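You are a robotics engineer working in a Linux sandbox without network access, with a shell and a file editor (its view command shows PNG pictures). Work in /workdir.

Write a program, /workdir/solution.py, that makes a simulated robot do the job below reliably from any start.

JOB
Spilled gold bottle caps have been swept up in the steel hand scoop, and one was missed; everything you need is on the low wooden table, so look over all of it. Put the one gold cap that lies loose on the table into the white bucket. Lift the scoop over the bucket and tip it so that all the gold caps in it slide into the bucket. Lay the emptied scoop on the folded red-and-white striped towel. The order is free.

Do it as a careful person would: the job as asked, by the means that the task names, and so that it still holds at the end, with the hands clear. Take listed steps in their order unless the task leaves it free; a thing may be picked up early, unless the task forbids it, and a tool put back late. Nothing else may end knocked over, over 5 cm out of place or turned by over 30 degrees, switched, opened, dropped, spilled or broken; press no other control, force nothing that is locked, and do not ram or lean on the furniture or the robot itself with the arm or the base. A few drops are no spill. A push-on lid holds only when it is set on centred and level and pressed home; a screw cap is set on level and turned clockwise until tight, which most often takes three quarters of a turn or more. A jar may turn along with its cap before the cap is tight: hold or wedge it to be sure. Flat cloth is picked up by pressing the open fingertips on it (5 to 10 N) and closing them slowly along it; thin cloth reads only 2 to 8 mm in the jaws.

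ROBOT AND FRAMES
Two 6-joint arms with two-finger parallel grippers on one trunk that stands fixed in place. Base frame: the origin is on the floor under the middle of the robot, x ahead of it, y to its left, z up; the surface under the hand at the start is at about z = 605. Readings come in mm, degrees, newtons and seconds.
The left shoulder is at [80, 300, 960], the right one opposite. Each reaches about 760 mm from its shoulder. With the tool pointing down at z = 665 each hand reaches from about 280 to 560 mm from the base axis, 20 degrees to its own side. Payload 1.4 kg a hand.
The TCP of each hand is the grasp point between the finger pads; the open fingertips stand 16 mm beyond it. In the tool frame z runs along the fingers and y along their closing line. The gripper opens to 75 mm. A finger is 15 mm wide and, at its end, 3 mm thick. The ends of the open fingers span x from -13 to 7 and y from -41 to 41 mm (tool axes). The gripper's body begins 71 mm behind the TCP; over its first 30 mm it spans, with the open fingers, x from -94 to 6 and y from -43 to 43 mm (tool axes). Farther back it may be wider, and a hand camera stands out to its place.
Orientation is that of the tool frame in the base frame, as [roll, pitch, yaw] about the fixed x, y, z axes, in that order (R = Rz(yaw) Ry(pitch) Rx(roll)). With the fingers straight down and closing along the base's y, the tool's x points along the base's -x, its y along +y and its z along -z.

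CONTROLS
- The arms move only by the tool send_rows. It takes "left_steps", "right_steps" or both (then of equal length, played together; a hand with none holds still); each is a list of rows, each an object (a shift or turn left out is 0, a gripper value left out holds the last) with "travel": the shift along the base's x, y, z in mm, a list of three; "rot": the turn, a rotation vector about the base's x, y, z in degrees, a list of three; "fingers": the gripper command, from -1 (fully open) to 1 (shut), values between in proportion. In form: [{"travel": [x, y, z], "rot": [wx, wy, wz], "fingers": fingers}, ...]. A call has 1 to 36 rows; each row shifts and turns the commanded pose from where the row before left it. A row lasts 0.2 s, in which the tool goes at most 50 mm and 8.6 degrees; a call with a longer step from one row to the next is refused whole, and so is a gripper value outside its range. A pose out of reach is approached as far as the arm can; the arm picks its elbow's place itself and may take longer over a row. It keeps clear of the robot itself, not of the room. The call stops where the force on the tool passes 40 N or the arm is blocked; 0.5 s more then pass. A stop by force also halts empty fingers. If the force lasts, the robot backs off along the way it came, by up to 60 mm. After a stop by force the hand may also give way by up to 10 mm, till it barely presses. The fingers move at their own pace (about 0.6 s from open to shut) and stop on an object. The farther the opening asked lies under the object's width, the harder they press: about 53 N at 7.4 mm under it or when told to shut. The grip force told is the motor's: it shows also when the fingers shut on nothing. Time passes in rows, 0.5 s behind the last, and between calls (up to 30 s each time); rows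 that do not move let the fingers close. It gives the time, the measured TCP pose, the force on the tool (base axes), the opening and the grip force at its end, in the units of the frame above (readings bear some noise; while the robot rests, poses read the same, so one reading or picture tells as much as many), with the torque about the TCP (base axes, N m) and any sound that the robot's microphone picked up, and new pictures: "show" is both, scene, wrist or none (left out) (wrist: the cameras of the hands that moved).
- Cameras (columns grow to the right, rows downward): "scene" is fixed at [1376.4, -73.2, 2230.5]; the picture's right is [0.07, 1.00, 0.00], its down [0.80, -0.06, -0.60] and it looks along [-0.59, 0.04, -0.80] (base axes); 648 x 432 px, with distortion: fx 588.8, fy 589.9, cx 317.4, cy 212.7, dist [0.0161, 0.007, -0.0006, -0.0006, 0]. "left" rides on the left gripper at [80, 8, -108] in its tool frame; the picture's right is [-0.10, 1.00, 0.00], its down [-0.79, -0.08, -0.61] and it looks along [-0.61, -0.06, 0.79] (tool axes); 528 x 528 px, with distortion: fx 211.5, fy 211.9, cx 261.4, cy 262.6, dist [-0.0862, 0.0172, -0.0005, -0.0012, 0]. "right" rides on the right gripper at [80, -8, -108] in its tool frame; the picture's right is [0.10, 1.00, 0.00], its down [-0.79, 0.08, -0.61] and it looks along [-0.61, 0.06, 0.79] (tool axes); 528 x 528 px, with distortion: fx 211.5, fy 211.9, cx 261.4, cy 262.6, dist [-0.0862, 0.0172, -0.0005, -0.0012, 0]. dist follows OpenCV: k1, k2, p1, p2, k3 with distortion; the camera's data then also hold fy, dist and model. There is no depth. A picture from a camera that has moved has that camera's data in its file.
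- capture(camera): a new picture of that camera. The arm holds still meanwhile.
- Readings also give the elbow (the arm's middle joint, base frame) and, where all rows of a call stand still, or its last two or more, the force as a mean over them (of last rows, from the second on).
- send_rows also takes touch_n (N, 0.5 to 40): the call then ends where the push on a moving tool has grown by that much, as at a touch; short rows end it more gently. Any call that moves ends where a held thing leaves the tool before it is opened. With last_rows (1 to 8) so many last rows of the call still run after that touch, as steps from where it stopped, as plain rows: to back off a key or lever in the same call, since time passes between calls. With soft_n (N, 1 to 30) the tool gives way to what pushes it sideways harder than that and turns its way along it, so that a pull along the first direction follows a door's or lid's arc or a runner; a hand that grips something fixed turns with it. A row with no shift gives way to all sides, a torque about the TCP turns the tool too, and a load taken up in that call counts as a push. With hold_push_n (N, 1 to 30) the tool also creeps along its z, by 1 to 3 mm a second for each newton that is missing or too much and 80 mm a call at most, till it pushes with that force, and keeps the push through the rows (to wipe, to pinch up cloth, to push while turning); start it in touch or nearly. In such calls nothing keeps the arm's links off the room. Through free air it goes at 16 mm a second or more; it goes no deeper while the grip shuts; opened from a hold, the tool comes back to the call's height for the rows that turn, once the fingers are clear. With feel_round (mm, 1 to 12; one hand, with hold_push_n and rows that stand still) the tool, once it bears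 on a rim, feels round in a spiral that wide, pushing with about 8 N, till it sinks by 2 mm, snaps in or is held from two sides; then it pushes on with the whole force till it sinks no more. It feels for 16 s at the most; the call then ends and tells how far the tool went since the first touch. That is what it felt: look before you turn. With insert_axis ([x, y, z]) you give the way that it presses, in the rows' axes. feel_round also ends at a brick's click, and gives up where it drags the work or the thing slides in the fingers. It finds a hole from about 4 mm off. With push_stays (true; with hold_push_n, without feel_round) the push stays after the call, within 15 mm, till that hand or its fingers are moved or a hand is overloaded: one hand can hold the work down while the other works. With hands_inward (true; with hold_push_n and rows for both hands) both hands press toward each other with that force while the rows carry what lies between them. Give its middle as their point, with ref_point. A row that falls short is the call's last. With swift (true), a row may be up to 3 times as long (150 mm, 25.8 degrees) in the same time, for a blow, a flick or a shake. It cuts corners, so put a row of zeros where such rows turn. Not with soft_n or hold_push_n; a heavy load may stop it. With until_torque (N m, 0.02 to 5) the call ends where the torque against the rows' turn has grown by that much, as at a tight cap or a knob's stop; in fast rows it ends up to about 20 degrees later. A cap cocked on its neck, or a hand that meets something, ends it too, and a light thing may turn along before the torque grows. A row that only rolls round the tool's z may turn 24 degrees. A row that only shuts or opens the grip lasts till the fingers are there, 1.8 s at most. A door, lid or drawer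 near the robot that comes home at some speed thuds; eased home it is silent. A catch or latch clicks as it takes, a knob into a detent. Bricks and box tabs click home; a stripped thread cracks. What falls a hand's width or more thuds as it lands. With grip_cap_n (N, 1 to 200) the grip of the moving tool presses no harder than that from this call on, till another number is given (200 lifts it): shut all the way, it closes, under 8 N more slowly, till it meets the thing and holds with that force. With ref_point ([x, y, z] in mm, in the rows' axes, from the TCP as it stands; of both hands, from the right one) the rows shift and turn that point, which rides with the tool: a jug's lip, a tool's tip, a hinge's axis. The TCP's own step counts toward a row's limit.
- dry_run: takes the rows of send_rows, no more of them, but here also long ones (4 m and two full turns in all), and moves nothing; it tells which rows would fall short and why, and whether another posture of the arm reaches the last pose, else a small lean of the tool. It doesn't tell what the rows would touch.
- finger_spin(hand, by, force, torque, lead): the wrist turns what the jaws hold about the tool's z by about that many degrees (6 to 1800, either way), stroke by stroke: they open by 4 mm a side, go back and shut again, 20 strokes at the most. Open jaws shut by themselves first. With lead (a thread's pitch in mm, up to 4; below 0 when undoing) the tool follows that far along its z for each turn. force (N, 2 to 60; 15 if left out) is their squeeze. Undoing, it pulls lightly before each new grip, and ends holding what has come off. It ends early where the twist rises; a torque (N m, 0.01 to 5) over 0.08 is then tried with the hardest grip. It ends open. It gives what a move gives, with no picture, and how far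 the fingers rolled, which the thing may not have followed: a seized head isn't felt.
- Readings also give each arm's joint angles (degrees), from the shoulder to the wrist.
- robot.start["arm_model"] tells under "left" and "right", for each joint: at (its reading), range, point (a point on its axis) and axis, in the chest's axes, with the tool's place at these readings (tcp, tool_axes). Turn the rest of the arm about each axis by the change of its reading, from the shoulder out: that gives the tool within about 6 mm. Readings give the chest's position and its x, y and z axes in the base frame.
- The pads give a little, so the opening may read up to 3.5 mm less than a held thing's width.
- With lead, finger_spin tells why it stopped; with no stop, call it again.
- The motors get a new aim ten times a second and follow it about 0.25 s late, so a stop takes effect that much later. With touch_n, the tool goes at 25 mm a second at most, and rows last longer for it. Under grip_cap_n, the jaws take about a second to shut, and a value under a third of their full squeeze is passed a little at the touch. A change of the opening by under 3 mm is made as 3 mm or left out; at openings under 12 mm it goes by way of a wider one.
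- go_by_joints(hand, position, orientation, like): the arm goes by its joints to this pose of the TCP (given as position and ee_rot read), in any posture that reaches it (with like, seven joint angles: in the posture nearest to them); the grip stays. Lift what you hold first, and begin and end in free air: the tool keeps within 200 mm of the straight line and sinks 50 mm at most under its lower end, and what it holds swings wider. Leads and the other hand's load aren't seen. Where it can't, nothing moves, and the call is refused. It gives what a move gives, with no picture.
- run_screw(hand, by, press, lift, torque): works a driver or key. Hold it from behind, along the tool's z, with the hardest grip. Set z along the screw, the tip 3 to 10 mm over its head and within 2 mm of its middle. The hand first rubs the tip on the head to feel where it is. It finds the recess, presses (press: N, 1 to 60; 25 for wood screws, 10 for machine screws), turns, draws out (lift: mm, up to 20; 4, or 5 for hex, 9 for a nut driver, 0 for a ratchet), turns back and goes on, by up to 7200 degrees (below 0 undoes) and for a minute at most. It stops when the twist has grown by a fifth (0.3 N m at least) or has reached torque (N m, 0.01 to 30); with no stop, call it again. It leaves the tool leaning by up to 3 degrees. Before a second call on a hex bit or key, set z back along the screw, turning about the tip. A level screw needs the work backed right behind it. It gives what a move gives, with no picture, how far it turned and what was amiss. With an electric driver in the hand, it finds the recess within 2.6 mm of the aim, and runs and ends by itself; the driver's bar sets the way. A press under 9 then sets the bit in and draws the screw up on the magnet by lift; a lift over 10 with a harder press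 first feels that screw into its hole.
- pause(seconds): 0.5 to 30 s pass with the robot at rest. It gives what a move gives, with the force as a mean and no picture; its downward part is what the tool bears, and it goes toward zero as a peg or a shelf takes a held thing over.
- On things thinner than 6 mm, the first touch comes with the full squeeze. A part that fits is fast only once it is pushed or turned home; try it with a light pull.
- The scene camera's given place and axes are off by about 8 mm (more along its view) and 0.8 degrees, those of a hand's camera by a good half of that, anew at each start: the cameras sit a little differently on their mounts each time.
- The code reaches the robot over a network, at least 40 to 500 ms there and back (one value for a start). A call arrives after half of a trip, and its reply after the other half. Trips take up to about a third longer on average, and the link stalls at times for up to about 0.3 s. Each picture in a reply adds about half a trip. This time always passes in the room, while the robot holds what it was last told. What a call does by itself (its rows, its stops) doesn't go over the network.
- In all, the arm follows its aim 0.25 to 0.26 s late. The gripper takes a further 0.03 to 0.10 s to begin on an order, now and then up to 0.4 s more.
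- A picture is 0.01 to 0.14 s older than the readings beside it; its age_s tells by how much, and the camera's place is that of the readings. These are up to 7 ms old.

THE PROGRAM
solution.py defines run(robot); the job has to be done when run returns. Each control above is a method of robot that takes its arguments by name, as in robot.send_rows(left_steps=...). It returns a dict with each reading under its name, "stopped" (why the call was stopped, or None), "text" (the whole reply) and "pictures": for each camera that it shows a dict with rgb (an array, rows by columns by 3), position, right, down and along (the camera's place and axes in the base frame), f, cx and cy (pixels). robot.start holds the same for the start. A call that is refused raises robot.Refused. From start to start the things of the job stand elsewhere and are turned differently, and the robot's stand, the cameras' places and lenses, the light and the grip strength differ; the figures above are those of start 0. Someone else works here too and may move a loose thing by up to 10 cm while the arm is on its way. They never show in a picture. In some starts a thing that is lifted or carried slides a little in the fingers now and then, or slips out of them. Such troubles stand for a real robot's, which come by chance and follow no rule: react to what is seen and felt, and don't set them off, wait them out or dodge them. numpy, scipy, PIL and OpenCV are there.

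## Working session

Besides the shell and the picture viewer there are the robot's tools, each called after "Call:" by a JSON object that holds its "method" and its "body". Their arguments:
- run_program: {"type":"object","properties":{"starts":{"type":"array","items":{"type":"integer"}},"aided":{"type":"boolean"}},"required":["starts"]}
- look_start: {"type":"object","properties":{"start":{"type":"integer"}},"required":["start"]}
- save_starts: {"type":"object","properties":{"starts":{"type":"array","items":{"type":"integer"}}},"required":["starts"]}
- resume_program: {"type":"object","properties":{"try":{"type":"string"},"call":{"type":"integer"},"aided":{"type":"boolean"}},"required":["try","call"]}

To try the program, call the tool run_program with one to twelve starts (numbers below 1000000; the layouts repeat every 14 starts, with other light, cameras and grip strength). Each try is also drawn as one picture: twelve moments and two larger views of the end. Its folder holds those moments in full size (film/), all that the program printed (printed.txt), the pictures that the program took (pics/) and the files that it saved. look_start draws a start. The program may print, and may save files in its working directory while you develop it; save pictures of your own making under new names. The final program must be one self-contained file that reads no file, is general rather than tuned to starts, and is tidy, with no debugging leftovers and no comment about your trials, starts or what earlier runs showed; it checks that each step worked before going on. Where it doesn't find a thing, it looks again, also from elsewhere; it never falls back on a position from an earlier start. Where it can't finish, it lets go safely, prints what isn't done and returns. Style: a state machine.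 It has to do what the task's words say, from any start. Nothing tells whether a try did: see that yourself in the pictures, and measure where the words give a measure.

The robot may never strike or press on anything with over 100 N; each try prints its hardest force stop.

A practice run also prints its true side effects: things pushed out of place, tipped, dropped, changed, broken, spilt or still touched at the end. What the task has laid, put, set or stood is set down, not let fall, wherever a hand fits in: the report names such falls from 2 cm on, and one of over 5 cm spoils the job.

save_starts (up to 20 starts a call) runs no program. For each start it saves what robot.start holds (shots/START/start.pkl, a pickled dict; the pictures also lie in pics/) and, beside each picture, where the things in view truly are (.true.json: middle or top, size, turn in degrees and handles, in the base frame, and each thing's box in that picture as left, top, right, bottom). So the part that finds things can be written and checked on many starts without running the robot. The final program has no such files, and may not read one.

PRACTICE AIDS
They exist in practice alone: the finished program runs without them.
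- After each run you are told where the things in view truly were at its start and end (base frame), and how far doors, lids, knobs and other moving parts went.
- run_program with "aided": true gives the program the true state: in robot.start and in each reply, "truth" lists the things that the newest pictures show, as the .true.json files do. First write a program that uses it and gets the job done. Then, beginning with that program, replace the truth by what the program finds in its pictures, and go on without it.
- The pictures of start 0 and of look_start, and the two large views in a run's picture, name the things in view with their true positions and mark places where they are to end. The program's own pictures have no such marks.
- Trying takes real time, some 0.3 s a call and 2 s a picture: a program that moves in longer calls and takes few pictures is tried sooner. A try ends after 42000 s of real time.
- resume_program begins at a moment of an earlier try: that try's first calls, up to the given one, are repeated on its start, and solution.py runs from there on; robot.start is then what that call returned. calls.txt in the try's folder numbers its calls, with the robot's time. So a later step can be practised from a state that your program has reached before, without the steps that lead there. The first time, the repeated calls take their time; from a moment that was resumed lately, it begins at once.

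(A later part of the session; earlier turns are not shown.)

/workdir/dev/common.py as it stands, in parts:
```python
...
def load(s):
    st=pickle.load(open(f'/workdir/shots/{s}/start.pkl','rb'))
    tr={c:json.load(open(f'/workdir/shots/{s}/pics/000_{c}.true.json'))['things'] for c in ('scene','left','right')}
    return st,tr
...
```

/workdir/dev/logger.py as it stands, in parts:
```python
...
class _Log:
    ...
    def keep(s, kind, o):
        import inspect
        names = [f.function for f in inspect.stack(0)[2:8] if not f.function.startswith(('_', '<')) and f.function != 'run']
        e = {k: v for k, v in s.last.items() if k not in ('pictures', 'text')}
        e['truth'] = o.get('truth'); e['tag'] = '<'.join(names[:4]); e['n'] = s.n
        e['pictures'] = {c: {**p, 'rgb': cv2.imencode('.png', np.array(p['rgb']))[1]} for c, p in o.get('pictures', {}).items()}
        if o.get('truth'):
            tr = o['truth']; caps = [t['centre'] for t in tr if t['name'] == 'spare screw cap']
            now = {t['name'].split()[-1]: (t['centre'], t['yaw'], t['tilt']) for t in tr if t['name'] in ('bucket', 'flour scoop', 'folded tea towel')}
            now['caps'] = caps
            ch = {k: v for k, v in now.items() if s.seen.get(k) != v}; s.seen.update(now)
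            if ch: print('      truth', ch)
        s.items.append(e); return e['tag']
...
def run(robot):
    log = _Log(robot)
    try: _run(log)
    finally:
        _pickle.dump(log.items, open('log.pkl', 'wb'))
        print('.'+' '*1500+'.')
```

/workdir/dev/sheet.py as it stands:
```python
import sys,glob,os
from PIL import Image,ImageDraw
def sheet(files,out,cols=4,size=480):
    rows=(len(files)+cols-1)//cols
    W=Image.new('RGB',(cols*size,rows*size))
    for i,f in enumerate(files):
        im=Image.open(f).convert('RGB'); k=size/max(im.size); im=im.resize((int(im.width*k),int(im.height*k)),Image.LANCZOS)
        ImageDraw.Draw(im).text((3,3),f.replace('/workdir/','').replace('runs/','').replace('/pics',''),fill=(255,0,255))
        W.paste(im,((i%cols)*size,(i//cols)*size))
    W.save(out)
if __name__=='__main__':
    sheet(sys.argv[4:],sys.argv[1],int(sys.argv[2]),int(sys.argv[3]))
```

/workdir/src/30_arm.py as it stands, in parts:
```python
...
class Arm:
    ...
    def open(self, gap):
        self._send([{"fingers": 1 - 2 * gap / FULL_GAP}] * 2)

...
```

```bash
cd /workdir && dev/pr 007_start21 260 | tail -42; ls runs/007_start21 runs/007_start21/pics | head -120
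```

```text
 #56 t74 l lower n2 [512.2 310.4 653.1 0.2 -0. 0.3] F[-10.8, -0.6, 4.6] g59.9/0.1 
 #57 t75 l lower n2 [512.6 309. 644.7 0.1 -0.1 0.3] F[-12.6, 0, 4.7] g59.9/0 
 #58 t76.1 l lower n2 [512.9 310.7 637. 0.1 -0.1 0.3] F[-6.5, -0.4, 2.2] g59.9/0 
 #59 t77.1 l lower n2 [513.6 310.4 629.8 0.1 0.1 0.3] F[-5.4, 0.1, 2.1] g59.9/0.1 
touch False [513. 310. 630. 0. -0. -0.]
 truth {'caps': [[450, 309, 621], [414, 309, 621]]}
 #61 t78.9 l grip n3 [513.8 310.9 629.3 0.1 0.1 0.3] F[1.1, 0.2, 1.5] g21/60 
(([0. , 0. , 0. , 0. , 0. , 0. , 0. , 0. , 0. , 0.6]), ([ 74. , 105.7, 119. , 110.3, 108.9, 114.8, 117.7, 125.1, 139.8, 160.9])) (([0., 0., 0., 0., 0.]), ([37.5, 56.6, 63.3, 70.4, 80.3]))
 truth {'scoop': ([449, 310, 671], 0, 5), 'caps': [[449, 309, 667], [413, 309, 670]]}
 #63 t82.2 l move n7 [512.2 310.8 670.9 0.1 -5.1 0.2] F[-0.5, 0, -2.6] g21/60.3 
(([0.6, 1.2, 1.4, 1. , 0.1, 0. , 0. , 0. , 0. , 0. , 0. ]), ([160.9, 145.9, 128.9, 112.5, 97.3, 83.7, 65.2, 49.4, 40.8, 38.3, 37.5]))
 truth {'scoop': ([517, 117, 933], 71, 11), 'caps': [[518, 116, 929], [507, 82, 933]]}
 #65 t88.6 l move n28 [536.8 175.7 926.2 72.1 -5.4 -8.1] F[-3.5, 0.8, -1.3] g21/60.2 
 truth {'scoop': ([522, 103, 936], 71, 16), 'caps': [[524, 104, 932], [512, 70, 925]]}
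 #68 t91 l move n7 [541.4 161.2 951.8 67.6 10.4 -8.2] F[5.7, -0.9, 0.8] g20.7/59.9 
 truth {'scoop': ([519, 85, 934], 69, 28), 'caps': [[497, 35, 902], [488, 8, 887]]}
 #70 t93.2 l move n7 [539.2 137.6 964.7 63. 24.8 -8.6] F[-3.3, 2.8, -3.5] g20.7/60.1 
 truth {'scoop': ([512, 62, 926], 69, 42), 'caps': [[493, 21, 881], [486, -1, 860]]}
 #72 t95.4 l move n7 [529.3 107.1 970.1 58.4 39.3 -9.3] F[-7.7, 5.9, -4.8] g20.7/60.2 
 truth {'scoop': ([500, 38, 920], 71, 56), 'caps': [[487, 8, 866], [483, -9, 840]]}
 #74 t97.7 l move n7 [511.8 72.4 976.1 54. 54.2 -9.8] F[-8.9, 10.7, -4.4] g20.7/60.4 
 truth {'caps': [[487, 8, 866], [483, -9, 839]]}
 truth {'scoop': ([520, 111, 923], 73, 10), 'caps': [[498, 52, 922], [490, 21, 922]]}
 #78 t101 l move n11 [538. 172.5 922.1 72.2 -4.7 -7.8] F[-0.1, -1.7, -0.8] g20.7/59.6 
 truth {'scoop': ([354, 175, 921], 45, 6), 'caps': [[308, 134, 912], [286, 111, 906]]}
 #80 t103.9 l move n7 [397.4 222. 930.5 44. -0.2 0.8] F[5.1, -1.4, -1] g20.7/60.2 
 truth {'caps': [[543, -25, 617], [308, 134, 912], [286, 111, 906]]}
 truth {'scoop': ([356, 176, 735], 45, 7), 'caps': [[543, -25, 617], [310, 135, 724], [289, 112, 718]]}
 #82 t106.5 l move n9 [398.9 222.9 744.5 44. 0.6 0.1] F[0.4, -1.2, 1.2] g20.7/59.4 
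 truth {'scoop': ([356, 176, 734], 45, 7), 'caps': [[310, 135, 724], [288, 112, 718]]}
 truth {'scoop': ([352, 177, 652], 45, 6), 'caps': [[307, 136, 642], [285, 113, 637]]}
 #84 t108.9 l move n8 [395. 223.9 661.6 44. 0.3 0.4] F[-3.1, 0.1, 2.6] g20.7/59.6 
 truth {'scoop': ([353, 178, 648], 45, 5), 'caps': [[307, 137, 640], [285, 114, 636]]}
 #85 t110 l lower n2 [396.1 223.9 655. 44.1 0.2 0.4] F[-2.8, -0.9, 2.1] g20.7/60 
 truth {'scoop': ([353, 178, 644], 45, 5), 'caps': [[307, 137, 639], [284, 114, 636]]}
 #86 t111 l lower n2 [396.9 223.9 646.7 44.1 0.3 0.3] F[-1.6, -0.3, 2.5] g21/60.1 
touch False [396.2 224.1 645.3 44. 0.1 0.3]
 truth {'scoop': ([355, 177, 642], 45, 0), 'caps': [[309, 135, 638], [285, 113, 635]]}
 #88 t112.8 l open n2 [396.8 223.7 646.9 44. 0.3 0.3] F[-1.1, -0.7, 0.3] g49.8/0 
 #89 t114.8 l move n7 [390.7 224.3 768.3 44. -0.4 1.2] F[-1.9, -0.3, -3.5] g49.8/0.1 
 #91 t118.4 l move n14 [329.5 329.7 957.9 0.3 4.8 0.3] F[3.4, -0.5, 1.2] g49.8/0.1 
. .
runs/007_start21:
calls.txt
film
film.png
log.pkl
pics
printed.txt
solution.py

runs/007_start21/pics:
000_left.json
000_left.png
000_right.json
000_right.png
000_scene.json
000_scene.png
002_right.json
002_right.png
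006_right.json
006_right.png
009_right.json
009_right.png
011_right.json
011_right.png
018_right.json
018_right.png
020_right.json
020_right.png
023_right.json
023_right.png
026_right.json
026_right.png
028_right.json
028_right.png
031_right.json
031_right.png
033_right.json
033_right.png
035_right.json
035_right.png
036_scene.json
036_scene.png
044_right.json
044_right.png
046_right.json
046_right.png
048_right.json
048_right.png
051_right.json
051_right.png
054_right.json
054_right.png
056_left.json
056_left.png
060_left.json
060_left.png
063_left.json
063_left.png
065_left.json
065_left.png
072_left.json
072_left.png
074_left.json
074_left.png
077_left.json
077_left.png
080_left.json
080_left.png
081_right.json
081_right.png
083_left.json
083_left.png
085_left.json
085_left.png
088_left.json
088_left.png
090_left.json
090_left.png
091_right.json
091_right.png
092_scene.json
092_scene.png
094_left.json
094_left.png
097_left.json
097_left.png
099_left.json
099_left.png
104_left.json
104_left.png
107_left.json
107_left.png
110_left.json
110_left.png
111_scene.json
111_scene.png
```

```bash
cd /workdir && python dev/sheet.py /tmp/s.png 3 640 runs/007_start21/pics/{063_left,080_left,090_left,091_right,092_scene,107_left}.png; python - <<'E'
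import json
for s in (0,1,2):
    t=json.load(open(f'/workdir/shots/{s}/pics/000_left.true.json'))
    for x in t['things']: print(x)
    break
E
```

```text
{'name': 'spare screw cap', 'centre': [353.0, -267.0, 613.0], 'size': [32.0, 32.0, 16.0], 'yaw': -49.0, 'tilt': 0, 'foot_top_z': [605.0, 621.0]}
{'name': 'bucket', 'centre': [550.0, -50.0, 737.0], 'size': [280.0, 276.0, 265.0], 'yaw': -90.0, 'tilt': 0, 'foot_top_z': [605.0, 870.0], 'box': [-12, 188, 163, 389]}
{'name': 'flour scoop', 'centre': [500.0, 260.0, 626.0], 'size': [219.0, 75.0, 41.0], 'yaw': 0.0, 'tilt': 0, 'foot_top_z': [605.0, 646.0], 'handles': [[565.0, 261.0, 630.0]], 'box': [226, 151, 270, 264]}
{'name': 'spare screw cap', 'centre': [500.0, 258.0, 622.0], 'size': [32.0, 32.0, 16.0], 'yaw': -90.0, 'tilt': 8, 'foot_top_z': [612.0, 632.0], 'box': [240, 206, 259, 225]}
{'name': 'spare screw cap', 'centre': [464.0, 259.0, 621.0], 'size': [32.0, 32.0, 16.0], 'yaw': -90.0, 'tilt': 11, 'foot_top_z': [610.0, 632.0], 'box': [238, 186, 259, 206]}
{'name': 'folded tea towel', 'centre': [390.0, 120.0, 613.0], 'size': [158.0, 164.0, 17.0], 'yaw': -90.0, 'tilt': 0, 'foot_top_z': [605.0, 622.0], 'box': [98, 95, 218, 202]}
{'name': 'bucket handle', 'centre': [417.0, -50.0, 843.0], 'handles': [[404.0, -50.0, 842.0]], 'moves': 'turns', 'axis': [0.0, -1.0, 0.0], 'pivot': [550.0, -50.0, 850.0], 'now': 93.0, 'shut_open': [93.0, -93.0], 'box': [-12, 248, 116, 335]}
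```

View /tmp/s.png

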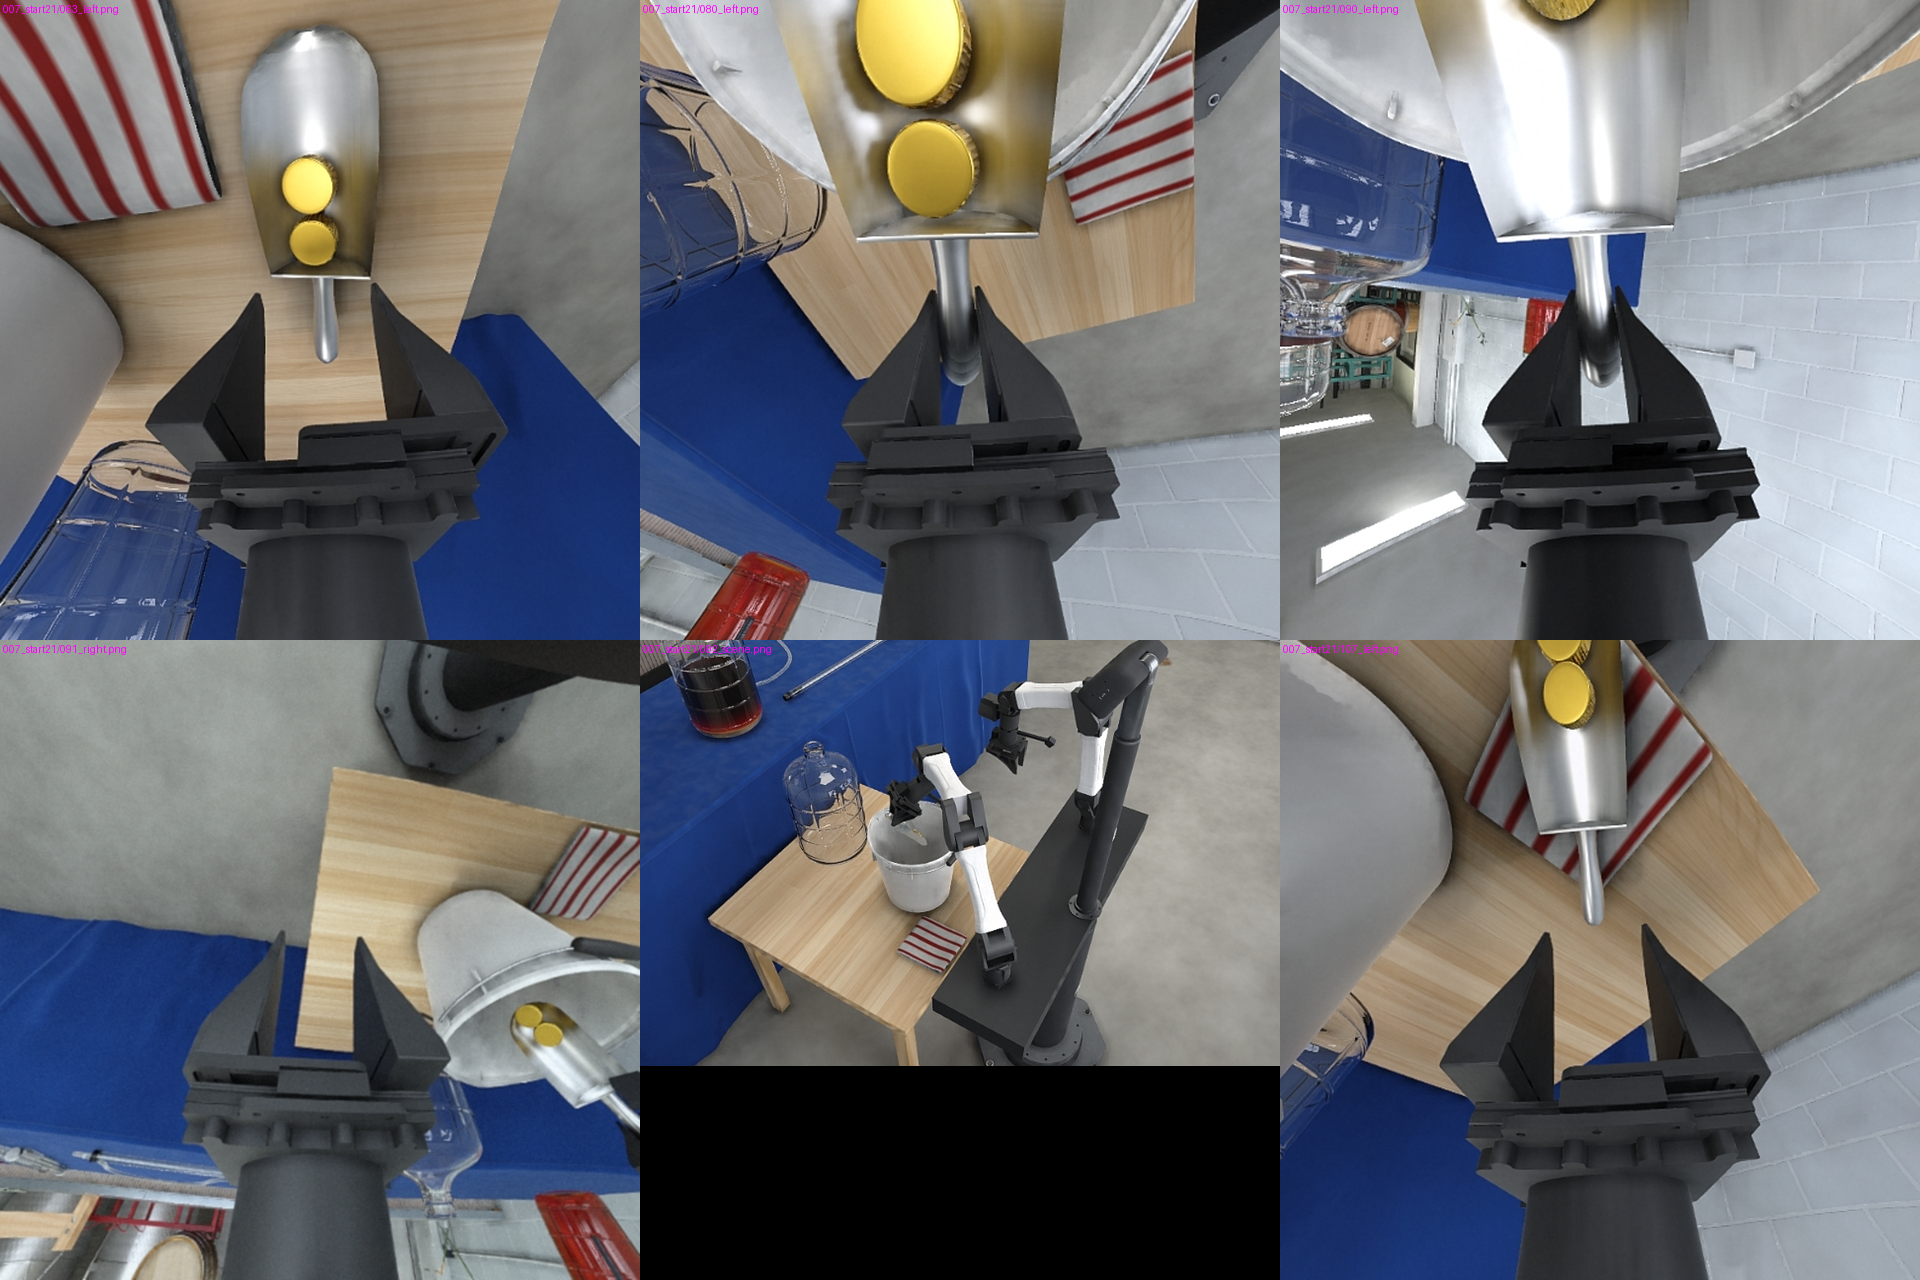

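```bash
cd /workdir && dev/pr 007_start31 200 | head -34; echo ------; dev/pr 007_start28 200 | grep -A8 'l grip'
```

```text
 truth {'bucket': ([511, -127, 737], -4, 0), 'scoop': ([450, 260, 626], 0, 0), 'towel': ([340, 120, 613], -90, 0), 'caps': [[365, -329, 613], [450, 258, 622], [414, 259, 621]]}
 #1 t2.8 r move n10 [ 468.5 -145.7 952.1 20.6 13.9 0. ] F[-10.7, -4.1, -4.2] g74.9/0 
 #3 t5.1 r open n2 [ 469.8 -144.8 952.4 20.6 14.3 0. ] F[0.7, -0.5, 0.4] g60.1/0 
 #4 t8.8 r move n15 [ 360. -337.4 763.5 -15.1 -0.2 0.1] F[-2.6, 0.6, 2.4] g60.1/0 
 #6 t11.2 r move n6 [ 362.9 -330.9 658.4 -12.6 -0.2 0.1] F[-3.7, 0.9, 4.4] g60.1/0 
 #8 t12.9 r move n3 [ 363.4 -329.1 646.8 -12.3 0.1 0.1] F[-2.1, -0.4, 2.8] g60.1/0.1 
 truth {'caps': [[307, -302, 613], [450, 258, 622], [414, 259, 621]]}
 #10 t14.4 r lower n2 [ 361.6 -328.7 637.8 -12.2 -0. 0.1] F[-1.2, -0.8, 2.7] g60.1/0 
 #11 t15.5 r lower n2 [ 361.2 -328.9 629.7 -12.2 -0.1 0.1] F[-1.8, 0.1, 1.6] g60.1/0.1 
 #12 t16.7 r lower n2 [ 363.1 -327.8 621.7 -12.1 -0.1 0.1] F[-4, -0.1, 3.9] g60.1/0.1 
 #13 t17.9 r lower n2 [ 363. -328.2 620.1 -12.1 -0.3 0.1] F[-4, -0.1, 7.2] g60.1/0.1 
 #14 t19 r lower n2 [ 363.1 -328.5 619.6 -12.1 -0.7 0. ] F[-3, 0.3, 13.1] g60.1/0 
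 #15 t20.1 r lower n2 [ 363. -328.5 620.7 -12.1 -0.2 0. ] F[2.6, -0.3, 2.5] g60.1/0.1 
touch True [ 362.1 -328.4 621. -11.9 0. 0. ]
 #17 t25.2 r grip n3 [ 362.6 -330. 619.8 -11.9 0.2 -0.3] F[-1.6, -0.6, 2.4] g0/43.9 
 #19 t27.4 r move n5 [ 361.4 -330.4 687.4 -12.4 -0.2 -0.3] F[3.4, -0.1, -2.3] g0/44.7 
[ 542.4 -159.2 626. 138.6 -21.6 -2. ] (([0., 0., 0., 0., 0., 0., 0., 0., 0., 0.]), ([19.8, 23.5, 28. , 32.2, 38.6, 42.2, 45.5, 53.5, 68.5, 83.8]))
 #21 t32.7 r move n17 [ 467.7 -144.6 951.2 20.3 14.3 -0.1] F[-10.6, -3.9, -4.1] g0/44.6 
 #23 t37.6 r move n19 [ 542.9 -168.3 929.5 136.1 -22.6 -2.1] F[0.6, 0.1, -0.4] g0/44.6 
 #25 t39.7 r move n5 [ 545.5 -164.9 873.5 137. -23.2 -3.5] F[0.5, 0.1, 1.7] g0/44.4 
 #27 t42 r move n6 [ 547.6 -163.9 770.4 137. -23.3 -3.6] F[-0.5, 0, 3.4] g0/44.9 
 #29 t45 r move n9 [ 542.7 -161.9 664.9 138. -22.2 -2.1] F[-3.1, -1.7, 2.1] g0/44.5 
 #32 t46.9 r lower n2 [ 541.4 -161.5 656.9 138. -22.1 -2. ] F[-3.6, -2.4, 1.9] g0/44.7 
 #33 t48 r lower n2 [ 541.6 -160.6 648.6 138.1 -22.1 -1.9] F[-3.6, -2, 2.8] g0/44.3 
 #34 t49.2 r lower n2 [ 542.4 -159.7 640.4 138.2 -22.1 -1.9] F[-4.5, -2.9, 3.6] g0/44.6 
 #35 t50.3 r lower n2 [ 542.5 -159.6 632.1 138.2 -22.1 -1.9] F[-4.1, -3.5, 2.6] g0/44.5 
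 truth {'bucket': ([512, -127, 737], -4, 0)}
 #36 t51.5 r lower n2 [ 545.8 -158. 629.8 138.2 -22.4 -2.2] F[-4.9, -2.1, 4.8] g0/44.7 
 #37 t52.6 r lower n2 [ 545.7 -158.4 629.3 138.3 -23.1 -2. ] F[-5.2, -2, 8] g0/44.4 
 #38 t53.8 r lower n2 [ 545.8 -157.8 630.3 138.2 -23.2 -2.2] F[5.4, 3.6, -0.9] g0/44.6 
touch True [ 542.4 -159.2 626. 138.6 -21.6 -2. ]
 truth {'bucket': ([511, -129, 737], -5, 0)}
 #40 t55.5 r open n2 [ 550.4 -153.5 631.4 138.8 -23.3 -4.1] F[3.7, 2.9, -0.1] g41.7/0.1 
 #42 t58 r move n7 [ 541.3 -161.6 687.7 137.6 -22.2 -2.4] F[3, 1.8, -4.3] g41.7/0.1 
------
 #64 t94 l grip n3 [562.5 260.6 627.5 0.1 7. 0.3] F[-5.9, 0.1, 1.1] g21.1/52.7 
(([16.5, 0. , 0. , 0. , 0. , 0. , 0. , 0. , 0. , 0. ]), ([ 75.3, 107.2, 120.2, 111.6, 110. , 115.8, 123.4, 130.2, 144.8, 165.7])) (([0., 0., 0., 0., 0.]), ([38.3, 55.6, 58.6, 61.9, 60.2]))
 truth {'scoop': ([489, 251, 626], 4, 1), 'caps': [[481, 253, 622], [421, 245, 620]]}
 #66 t98.7 l move n10 [532.2 262.5 703.8 0.1 1.9 0.6] F[1.4, -0.2, -1.1] g0/37.7 STOP in row 10 (left hand): the held thing left the tool; the commanded 
. .
Traceback (most recent call last):
```

```bash
cd /workdir && cat > /tmp/mv.py <<'E'
import pickle,glob,numpy as np
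for d in sorted(glob.glob('/workdir/runs/007*')):
    L=pickle.load(open(d+'/log.pkl','rb'))
    seen={}; out=[]
    for e in L:
        for t in e.get('truth') or []:
            if t['name'] in('bucket','folded tea towel') or (t['name']=='flour scoop' and e['left_finger_gap']>55):
                c=np.array(t['centre'])
                if t['name'] in seen and np.linalg.norm(c-seen[t['name']])>4: out.append((e['n'],t['name'],seen[t['name']].tolist(),c.tolist()))
                seen[t['name']]=c
    print(d[-8:],out[:4])
E
python /tmp/mv.py
```

```text
_start20 []
_start21 []
_start22 []
_start23 []
_start24 []
_start25 []
_start26 []
_start27 []
_start28 []
_start29 []
_start30 []
_start31 []
```

```bash
cd /workdir && cat > dev/data.py <<'E'
import pickle,glob,sys,numpy as np,cv2,json,types
np.set_printoptions(precision=2,suppress=True,linewidth=220)
def source(*names):
    m=types.ModuleType('sol'); sys.modules['sol']=m
    for f in sorted(glob.glob('/workdir/src/*.py')):
        if not names or any(n in f for n in names): exec(compile(open(f).read(),f,'exec'),m.__dict__)
    return m
def shots(run):
    """(entry, camera name, picture, truth so far) for each picture of a run"""
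    d=glob.glob('/workdir/runs/'+run+'*')[0] if not run.startswith('/') else run
    T={}
    for e in pickle.load(open(d+'/log.pkl','rb')):
        if e.get('truth'):
            T=dict(T)
            for t in e['truth']: T[t['name'].split()[-1]]=t
            T['caps']=[t['centre'] for t in e['truth'] if t['name']=='spare screw cap']
        for c,p in e['pictures'].items():
            yield e,c,{**p,'rgb':cv2.imdecode(p['rgb'],1)},T
def start(s):
    st=pickle.load(open(f'/workdir/shots/{s}/start.pkl','rb')); T={'caps':[]}
    for c in ('scene','left','right'):
        for t in json.load(open(f'/workdir/shots/{s}/pics/000_{c}.true.json'))['things']:
            T[t['name'].split()[-1]]=t
            if t['name']=='spare screw cap' and t['centre'] not in T['caps']: T['caps'].append(t['centre'])
    return st,T
def tile(ims,out,cols,size):
    rows=(len(ims)+cols-1)//cols; W=np.zeros((rows*size,cols*size,3),np.uint8)
    for i,(lab,im) in enumerate(ims):
        im=np.clip(im,0,255).astype(np.uint8)
        if im.ndim==2: im=np.dstack([im]*3)
        k=size/max(im.shape[:2]); im=cv2.resize(im,None,fx=k,fy=k,interpolation=cv2.INTER_AREA if k<1 else cv2.INTER_CUBIC)[:size,:size].copy()
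        cv2.putText(im,str(lab),(2,12),0,0.42,(255,0,255),1,cv2.LINE_AA)
        W[(i//cols)*size:(i//cols)*size+im.shape[0],(i%cols)*size:(i%cols)*size+im.shape[1]]=im
    cv2.imwrite(out,W[...,::-1])
E
cat > /tmp/a.py <<'E'
import sys; sys.path.insert(0,'/workdir/dev')
from data import *
for i,(e,c,p,T) in enumerate(shots('007_start21')):
    print(i,e['n'],c,e.get(c+'_position'),e.get(c+'_finger_gap'))
ims=[]
for s in range(20,32):
    L=list(shots(f'007_start{s}'))
    ims+= [(f'{s}/{i}',L[i][2]['rgb']) for i in (5,7)]
tile(ims,'/tmp/s.png',6,330)
E
python /tmp/a.py
```

```text
0 0 scene None None
1 0 right [397.7, -300.6, 884.2] 75.0
2 0 left [396.6, 300.3, 884.4] 75.0
3 2 right [464.3, -27.1, 954.3] 75.0
4 5 right [391.5, -207.6, 763.6] 59.9
5 7 right [393.9, -199.1, 658.6] 59.9
6 9 right [392.6, -198.8, 646.4] 59.9
7 15 right [394.4, -198.6, 623.8] 59.9
8 17 right [399.7, -197.1, 622.9] 31.6
9 19 right [391.5, -200.1, 686.6] 31.6
10 21 right [463.3, -26.8, 953.4] 31.6
11 23 right [456.2, -48.3, 935.4] 31.6
12 25 right [531.4, -21.3, 858.2] 31.6
13 27 right [536.6, -17.7, 770.6] 31.6
14 29 right [527.1, -17.2, 663.1] 31.6
15 30 scene None None
16 37 right [528.6, -11.9, 633.6] 31.6
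17 39 right [528.3, -11.9, 633.4] 41.7
18 41 right [523.8, -19.7, 683.5] 41.7
19 43 right [532.0, -21.4, 927.8] 41.7
20 45 right [327.0, -331.8, 957.0] 41.7
21 47 left [462.2, 27.4, 953.4] 75.0
22 50 left [516.0, 310.2, 773.7] 59.9
23 52 left [459.9, 309.9, 694.5] 59.9
24 54 left [513.2, 311.1, 668.8] 59.9
25 60 left [513.6, 310.4, 629.8] 59.9
26 62 left [513.8, 310.9, 629.3] 21.0
27 64 left [512.2, 310.8, 670.9] 21.0
28 66 left [536.8, 175.7, 926.2] 21.0
29 67 right [326.7, -332.1, 957.1] 41.7
30 69 left [541.4, 161.2, 951.8] 20.7
31 71 left [539.2, 137.6, 964.7] 20.7
32 73 left [529.3, 107.1, 970.1] 20.7
33 75 left [511.8, 72.4, 976.1] 20.7
34 76 right [326.7, -332.1, 957.1] 41.7
35 77 scene None None
36 79 left [538.0, 172.5, 922.1] 20.7
37 81 left [397.4, 222.0, 930.5] 20.7
38 83 left [398.9, 222.9, 744.5] 20.7
39 87 left [396.9, 223.9, 646.7] 21.0
40 90 left [390.7, 224.3, 768.3] 49.8
41 92 left [329.5, 329.7, 957.9] 49.8
42 93 scene None None
```

View /tmp/s.png

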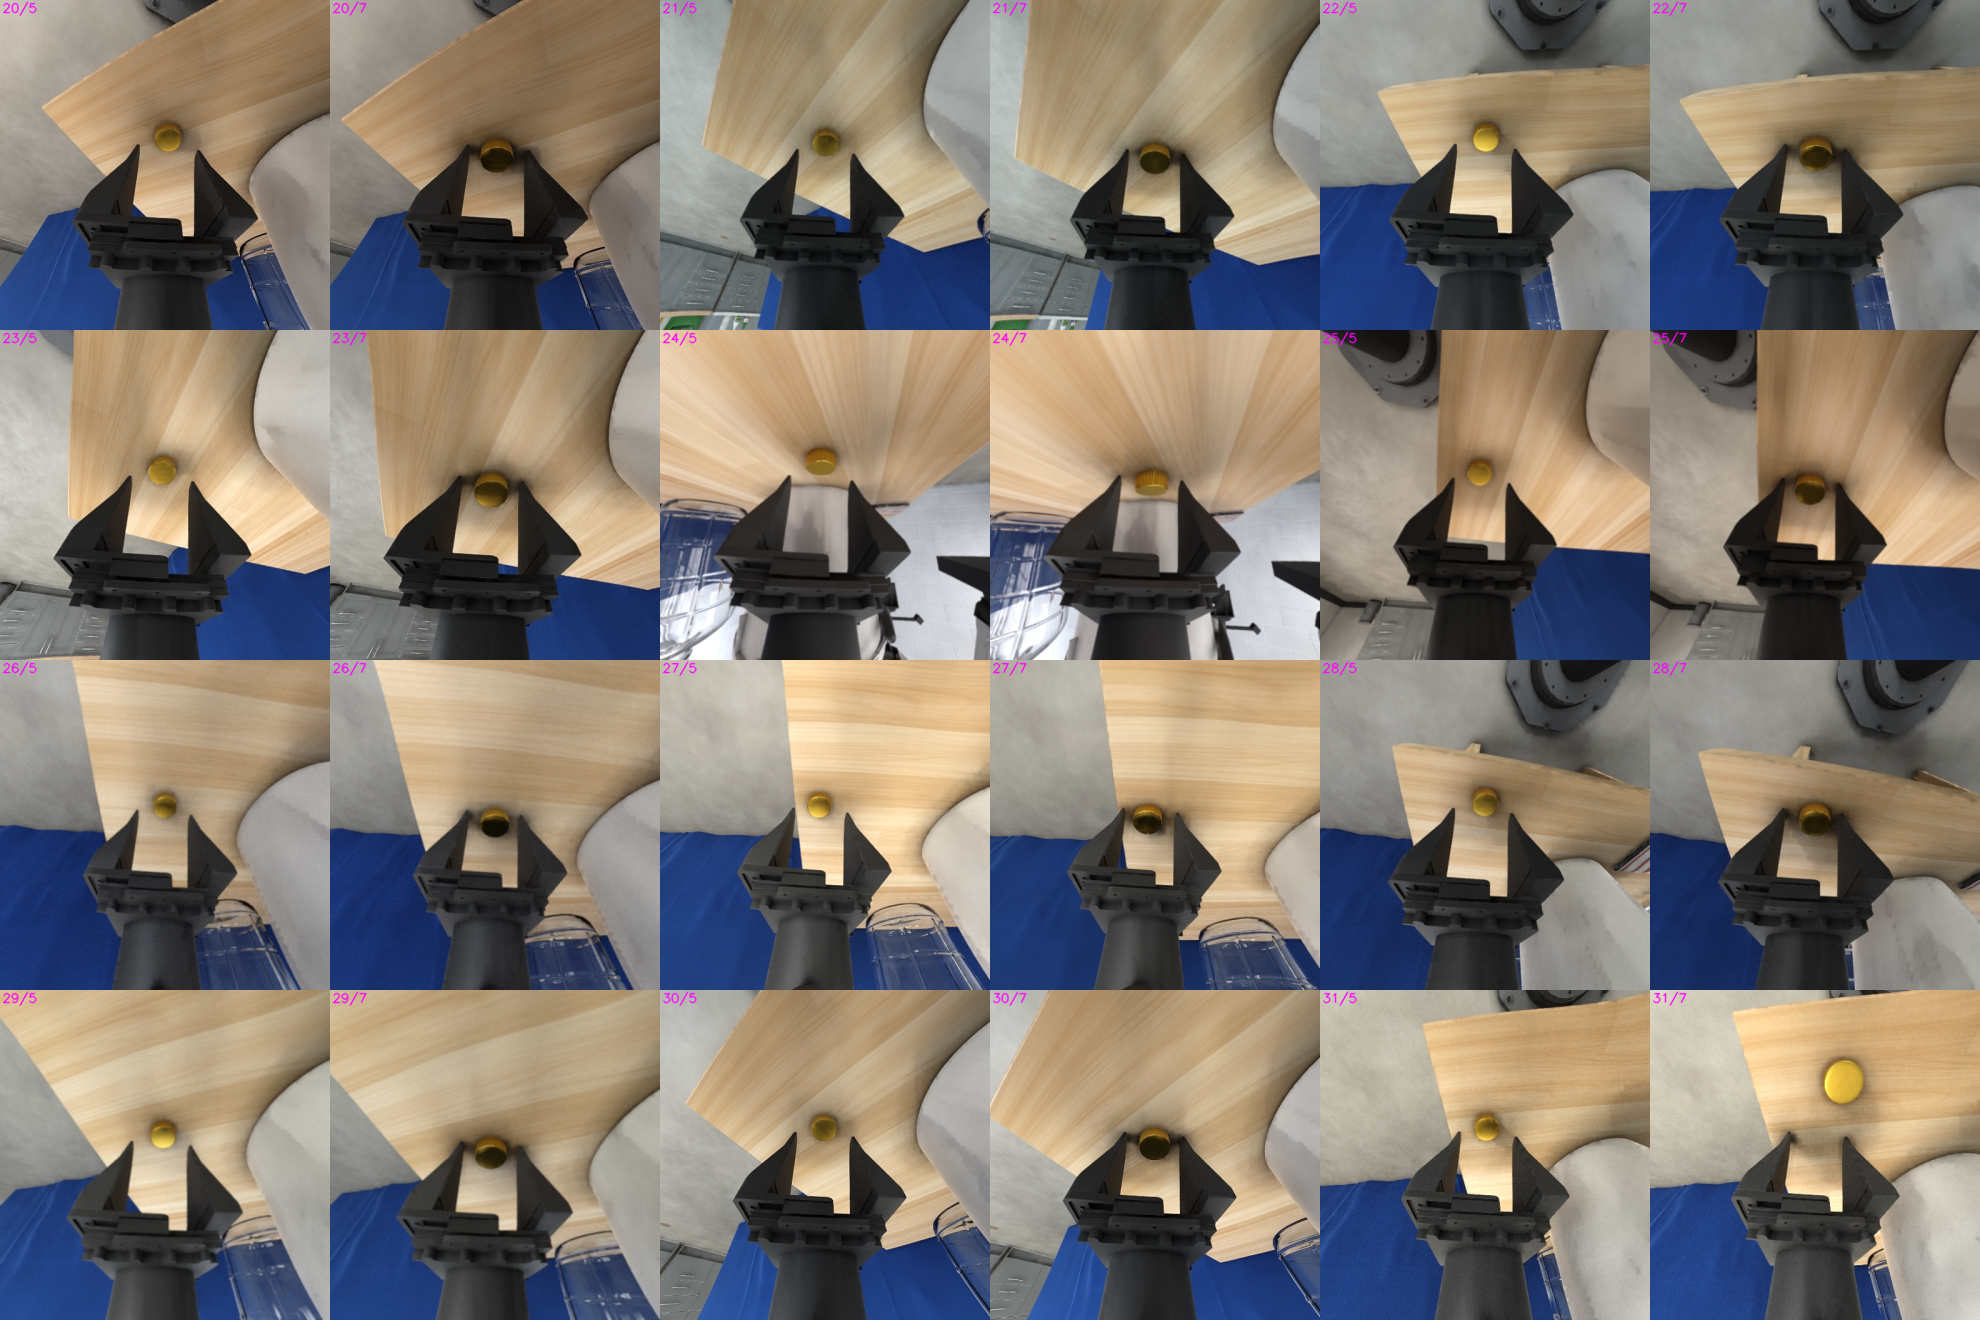

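```bash
cd /workdir && cat > /tmp/a.py <<'E'
import sys; sys.path.insert(0,'/workdir/dev')
from data import *
from common import Cam
np.set_printoptions(precision=2,suppress=True,linewidth=220)
def tint(rgb):
    l=np.log(cv2.GaussianBlur(rgb.astype(np.float32),(0,0),0.8)+10); return np.dstack([l[...,0]-l[...,1],l[...,1]-l[...,2]]),l.mean(2)
first=True
for s in range(20,32):
    L=list(shots(f'007_start{s}')); out=[]
    if first: print({k:v for k,v in L[5][2].items() if k!='rgb'}); first=False
    for i in (1,3,5,7,2,22,23,0):
        e,c,p,T=L[i]; t,l=tint(p['rgb'])
        m=(t[...,0]>0.08)&(t[...,0]<0.4)&(t[...,1]>0.13)&(t[...,1]<0.5)&(l>4.3)
        g=t[440:520,230:300].reshape(-1,2)
        out.append(f"{c[0]}{np.median(t[m],0)}"+(f"g{np.median(g,0)}" if i in(1,5,2) else ''))
    print(s,round(L[1][2]['f']),round(L[2][2]['f']),' '.join(out).replace('0.','.'))
ims=[]
for s in (20,21,24,25,27,29):
    L=list(shots(f'007_start{s}'))
    for i in (22,23):
        rgb=L[i][2]['rgb']; t,l=tint(rgb)
        m=(t[...,0]>0.08)&(t[...,0]<0.4)&(t[...,1]>0.13)&(t[...,1]<0.5)&(l>4.3); w=np.median(t[m],0)
        d=t-w
        ims+=[(s,rgb[:330,100:430]),('t',np.dstack([128+500*d[...,0],128+300*d[...,1],128+0*l])[:330,100:430])]
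tile(ims,'/tmp/s.png',6,330)
E
python /tmp/a.py
```

```text
{'position': array([ 271.8, -224. ,  767.9]), 'right': array([ 0.39,  0.92, -0.  ]), 'down': array([ 0.73, -0.31,  0.61]), 'along': array([ 0.56, -0.24, -0.79]), 'f': 211.5, 'cx': 261.4, 'cy': 262.6, 'fy': 211.9, 'dist': array([-0.09,  0.02, -0.  , -0.  ,  0.  ]), 'model': 'radial', 'age_s': 0.045}
20 212 212 r[.18 .25]g[ .02 -.  ] r[.16 .23] r[.19 .27]g[.02 .01] r[.19 .28] l[.12 .19]g[-.05 -.05] l[.11 .18] l[.12 .19] s[.11 .22]
21 212 212 r[.12 .24]g[-.07 -.05] r[.11 .22] r[.11 .23]g[-.06 -.04] r[.11 .23] l[.13 .2 ]g[-.04 -.07] l[.12 .19] l[.12 .19] s[.14 .2 ]
22 212 212 r[.13 .24]g[-.07 -.06] r[.12 .23] r[.13 .26]g[-.06 -.04] r[.14 .26] l[.14 .21]g[-.05 -.06] l[.13 .21] l[.13 .21] s[.11 .19]
23 212 212 r[.15 .24]g[-.04 -.03] r[.15 .23] r[.16 .25]g[-.02 -.  ] r[.16 .25] l[.11 .21]g[-.08 -.05] l[.11 .21] l[.11 .21] s[.12 .18]
24 212 212 r[.16 .21]g[ .01 -.01] r[.15 .2 ] r[.16 .22]g[ .03 -.  ] r[.16 .22] l[.13 .16]g[-.02 -.04] l[.13 .17] l[.13 .17] s[.16 .19]
25 212 212 r[.19 .27]g[.03 .04] r[.18 .25] r[.19 .26]g[.05 .06] r[.19 .26] l[.14 .2 ]g[-.02 -.01] l[.14 .21] l[.14 .21] s[.15 .2 ]
26 212 212 r[.14 .22]g[-.03 -.07] r[.13 .2 ] r[.13 .2 ]g[-.02 -.06] r[.13 .2 ] l[.12 .2 ]g[-.05 -.06] l[.12 .2 ] l[.12 .2 ] s[.09 .22]
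27 212 212 r[.15 .25]g[-.01  .01] r[.14 .23] r[.15 .25]g[.   .03] r[.15 .24] l[.14 .23]g[-.01  .01] l[.14 .22] l[.14 .24] s[.15 .23]
28 212 212 r[.14 .22]g[-.03 -.01] r[.13 .2 ] r[.15 .24]g[-.02 -.  ] r[.15 .25] l[.13 .2 ]g[-.03  .01] l[.13 .21] l[.13 .21] s[.13 .19]
29 212 212 r[.12 .22]g[-.02  .01] r[.12 .21] r[.12 .22]g[-.02  .01] r[.12 .21] l[.12 .18]g[-.02  .  ] l[.11 .19] l[.12 .2 ] s[.13 .19]
30 212 212 r[.14 .24]g[-.03 -.04] r[.13 .21] r[.14 .23]g[-.03 -.02] r[.14 .24] l[.12 .23]g[-.05 -.03] l[.11 .21] l[.12 .22] s[.1 .2]
31 212 212 r[.17 .29]g[-.02  .  ] r[.17 .27] r[.17 .3 ]g[-.01  .01] r[.17 .3 ] l[.15 .25]g[-.03 -.01] l[.15 .25] l[.14 .25] s[.13 .25]
```

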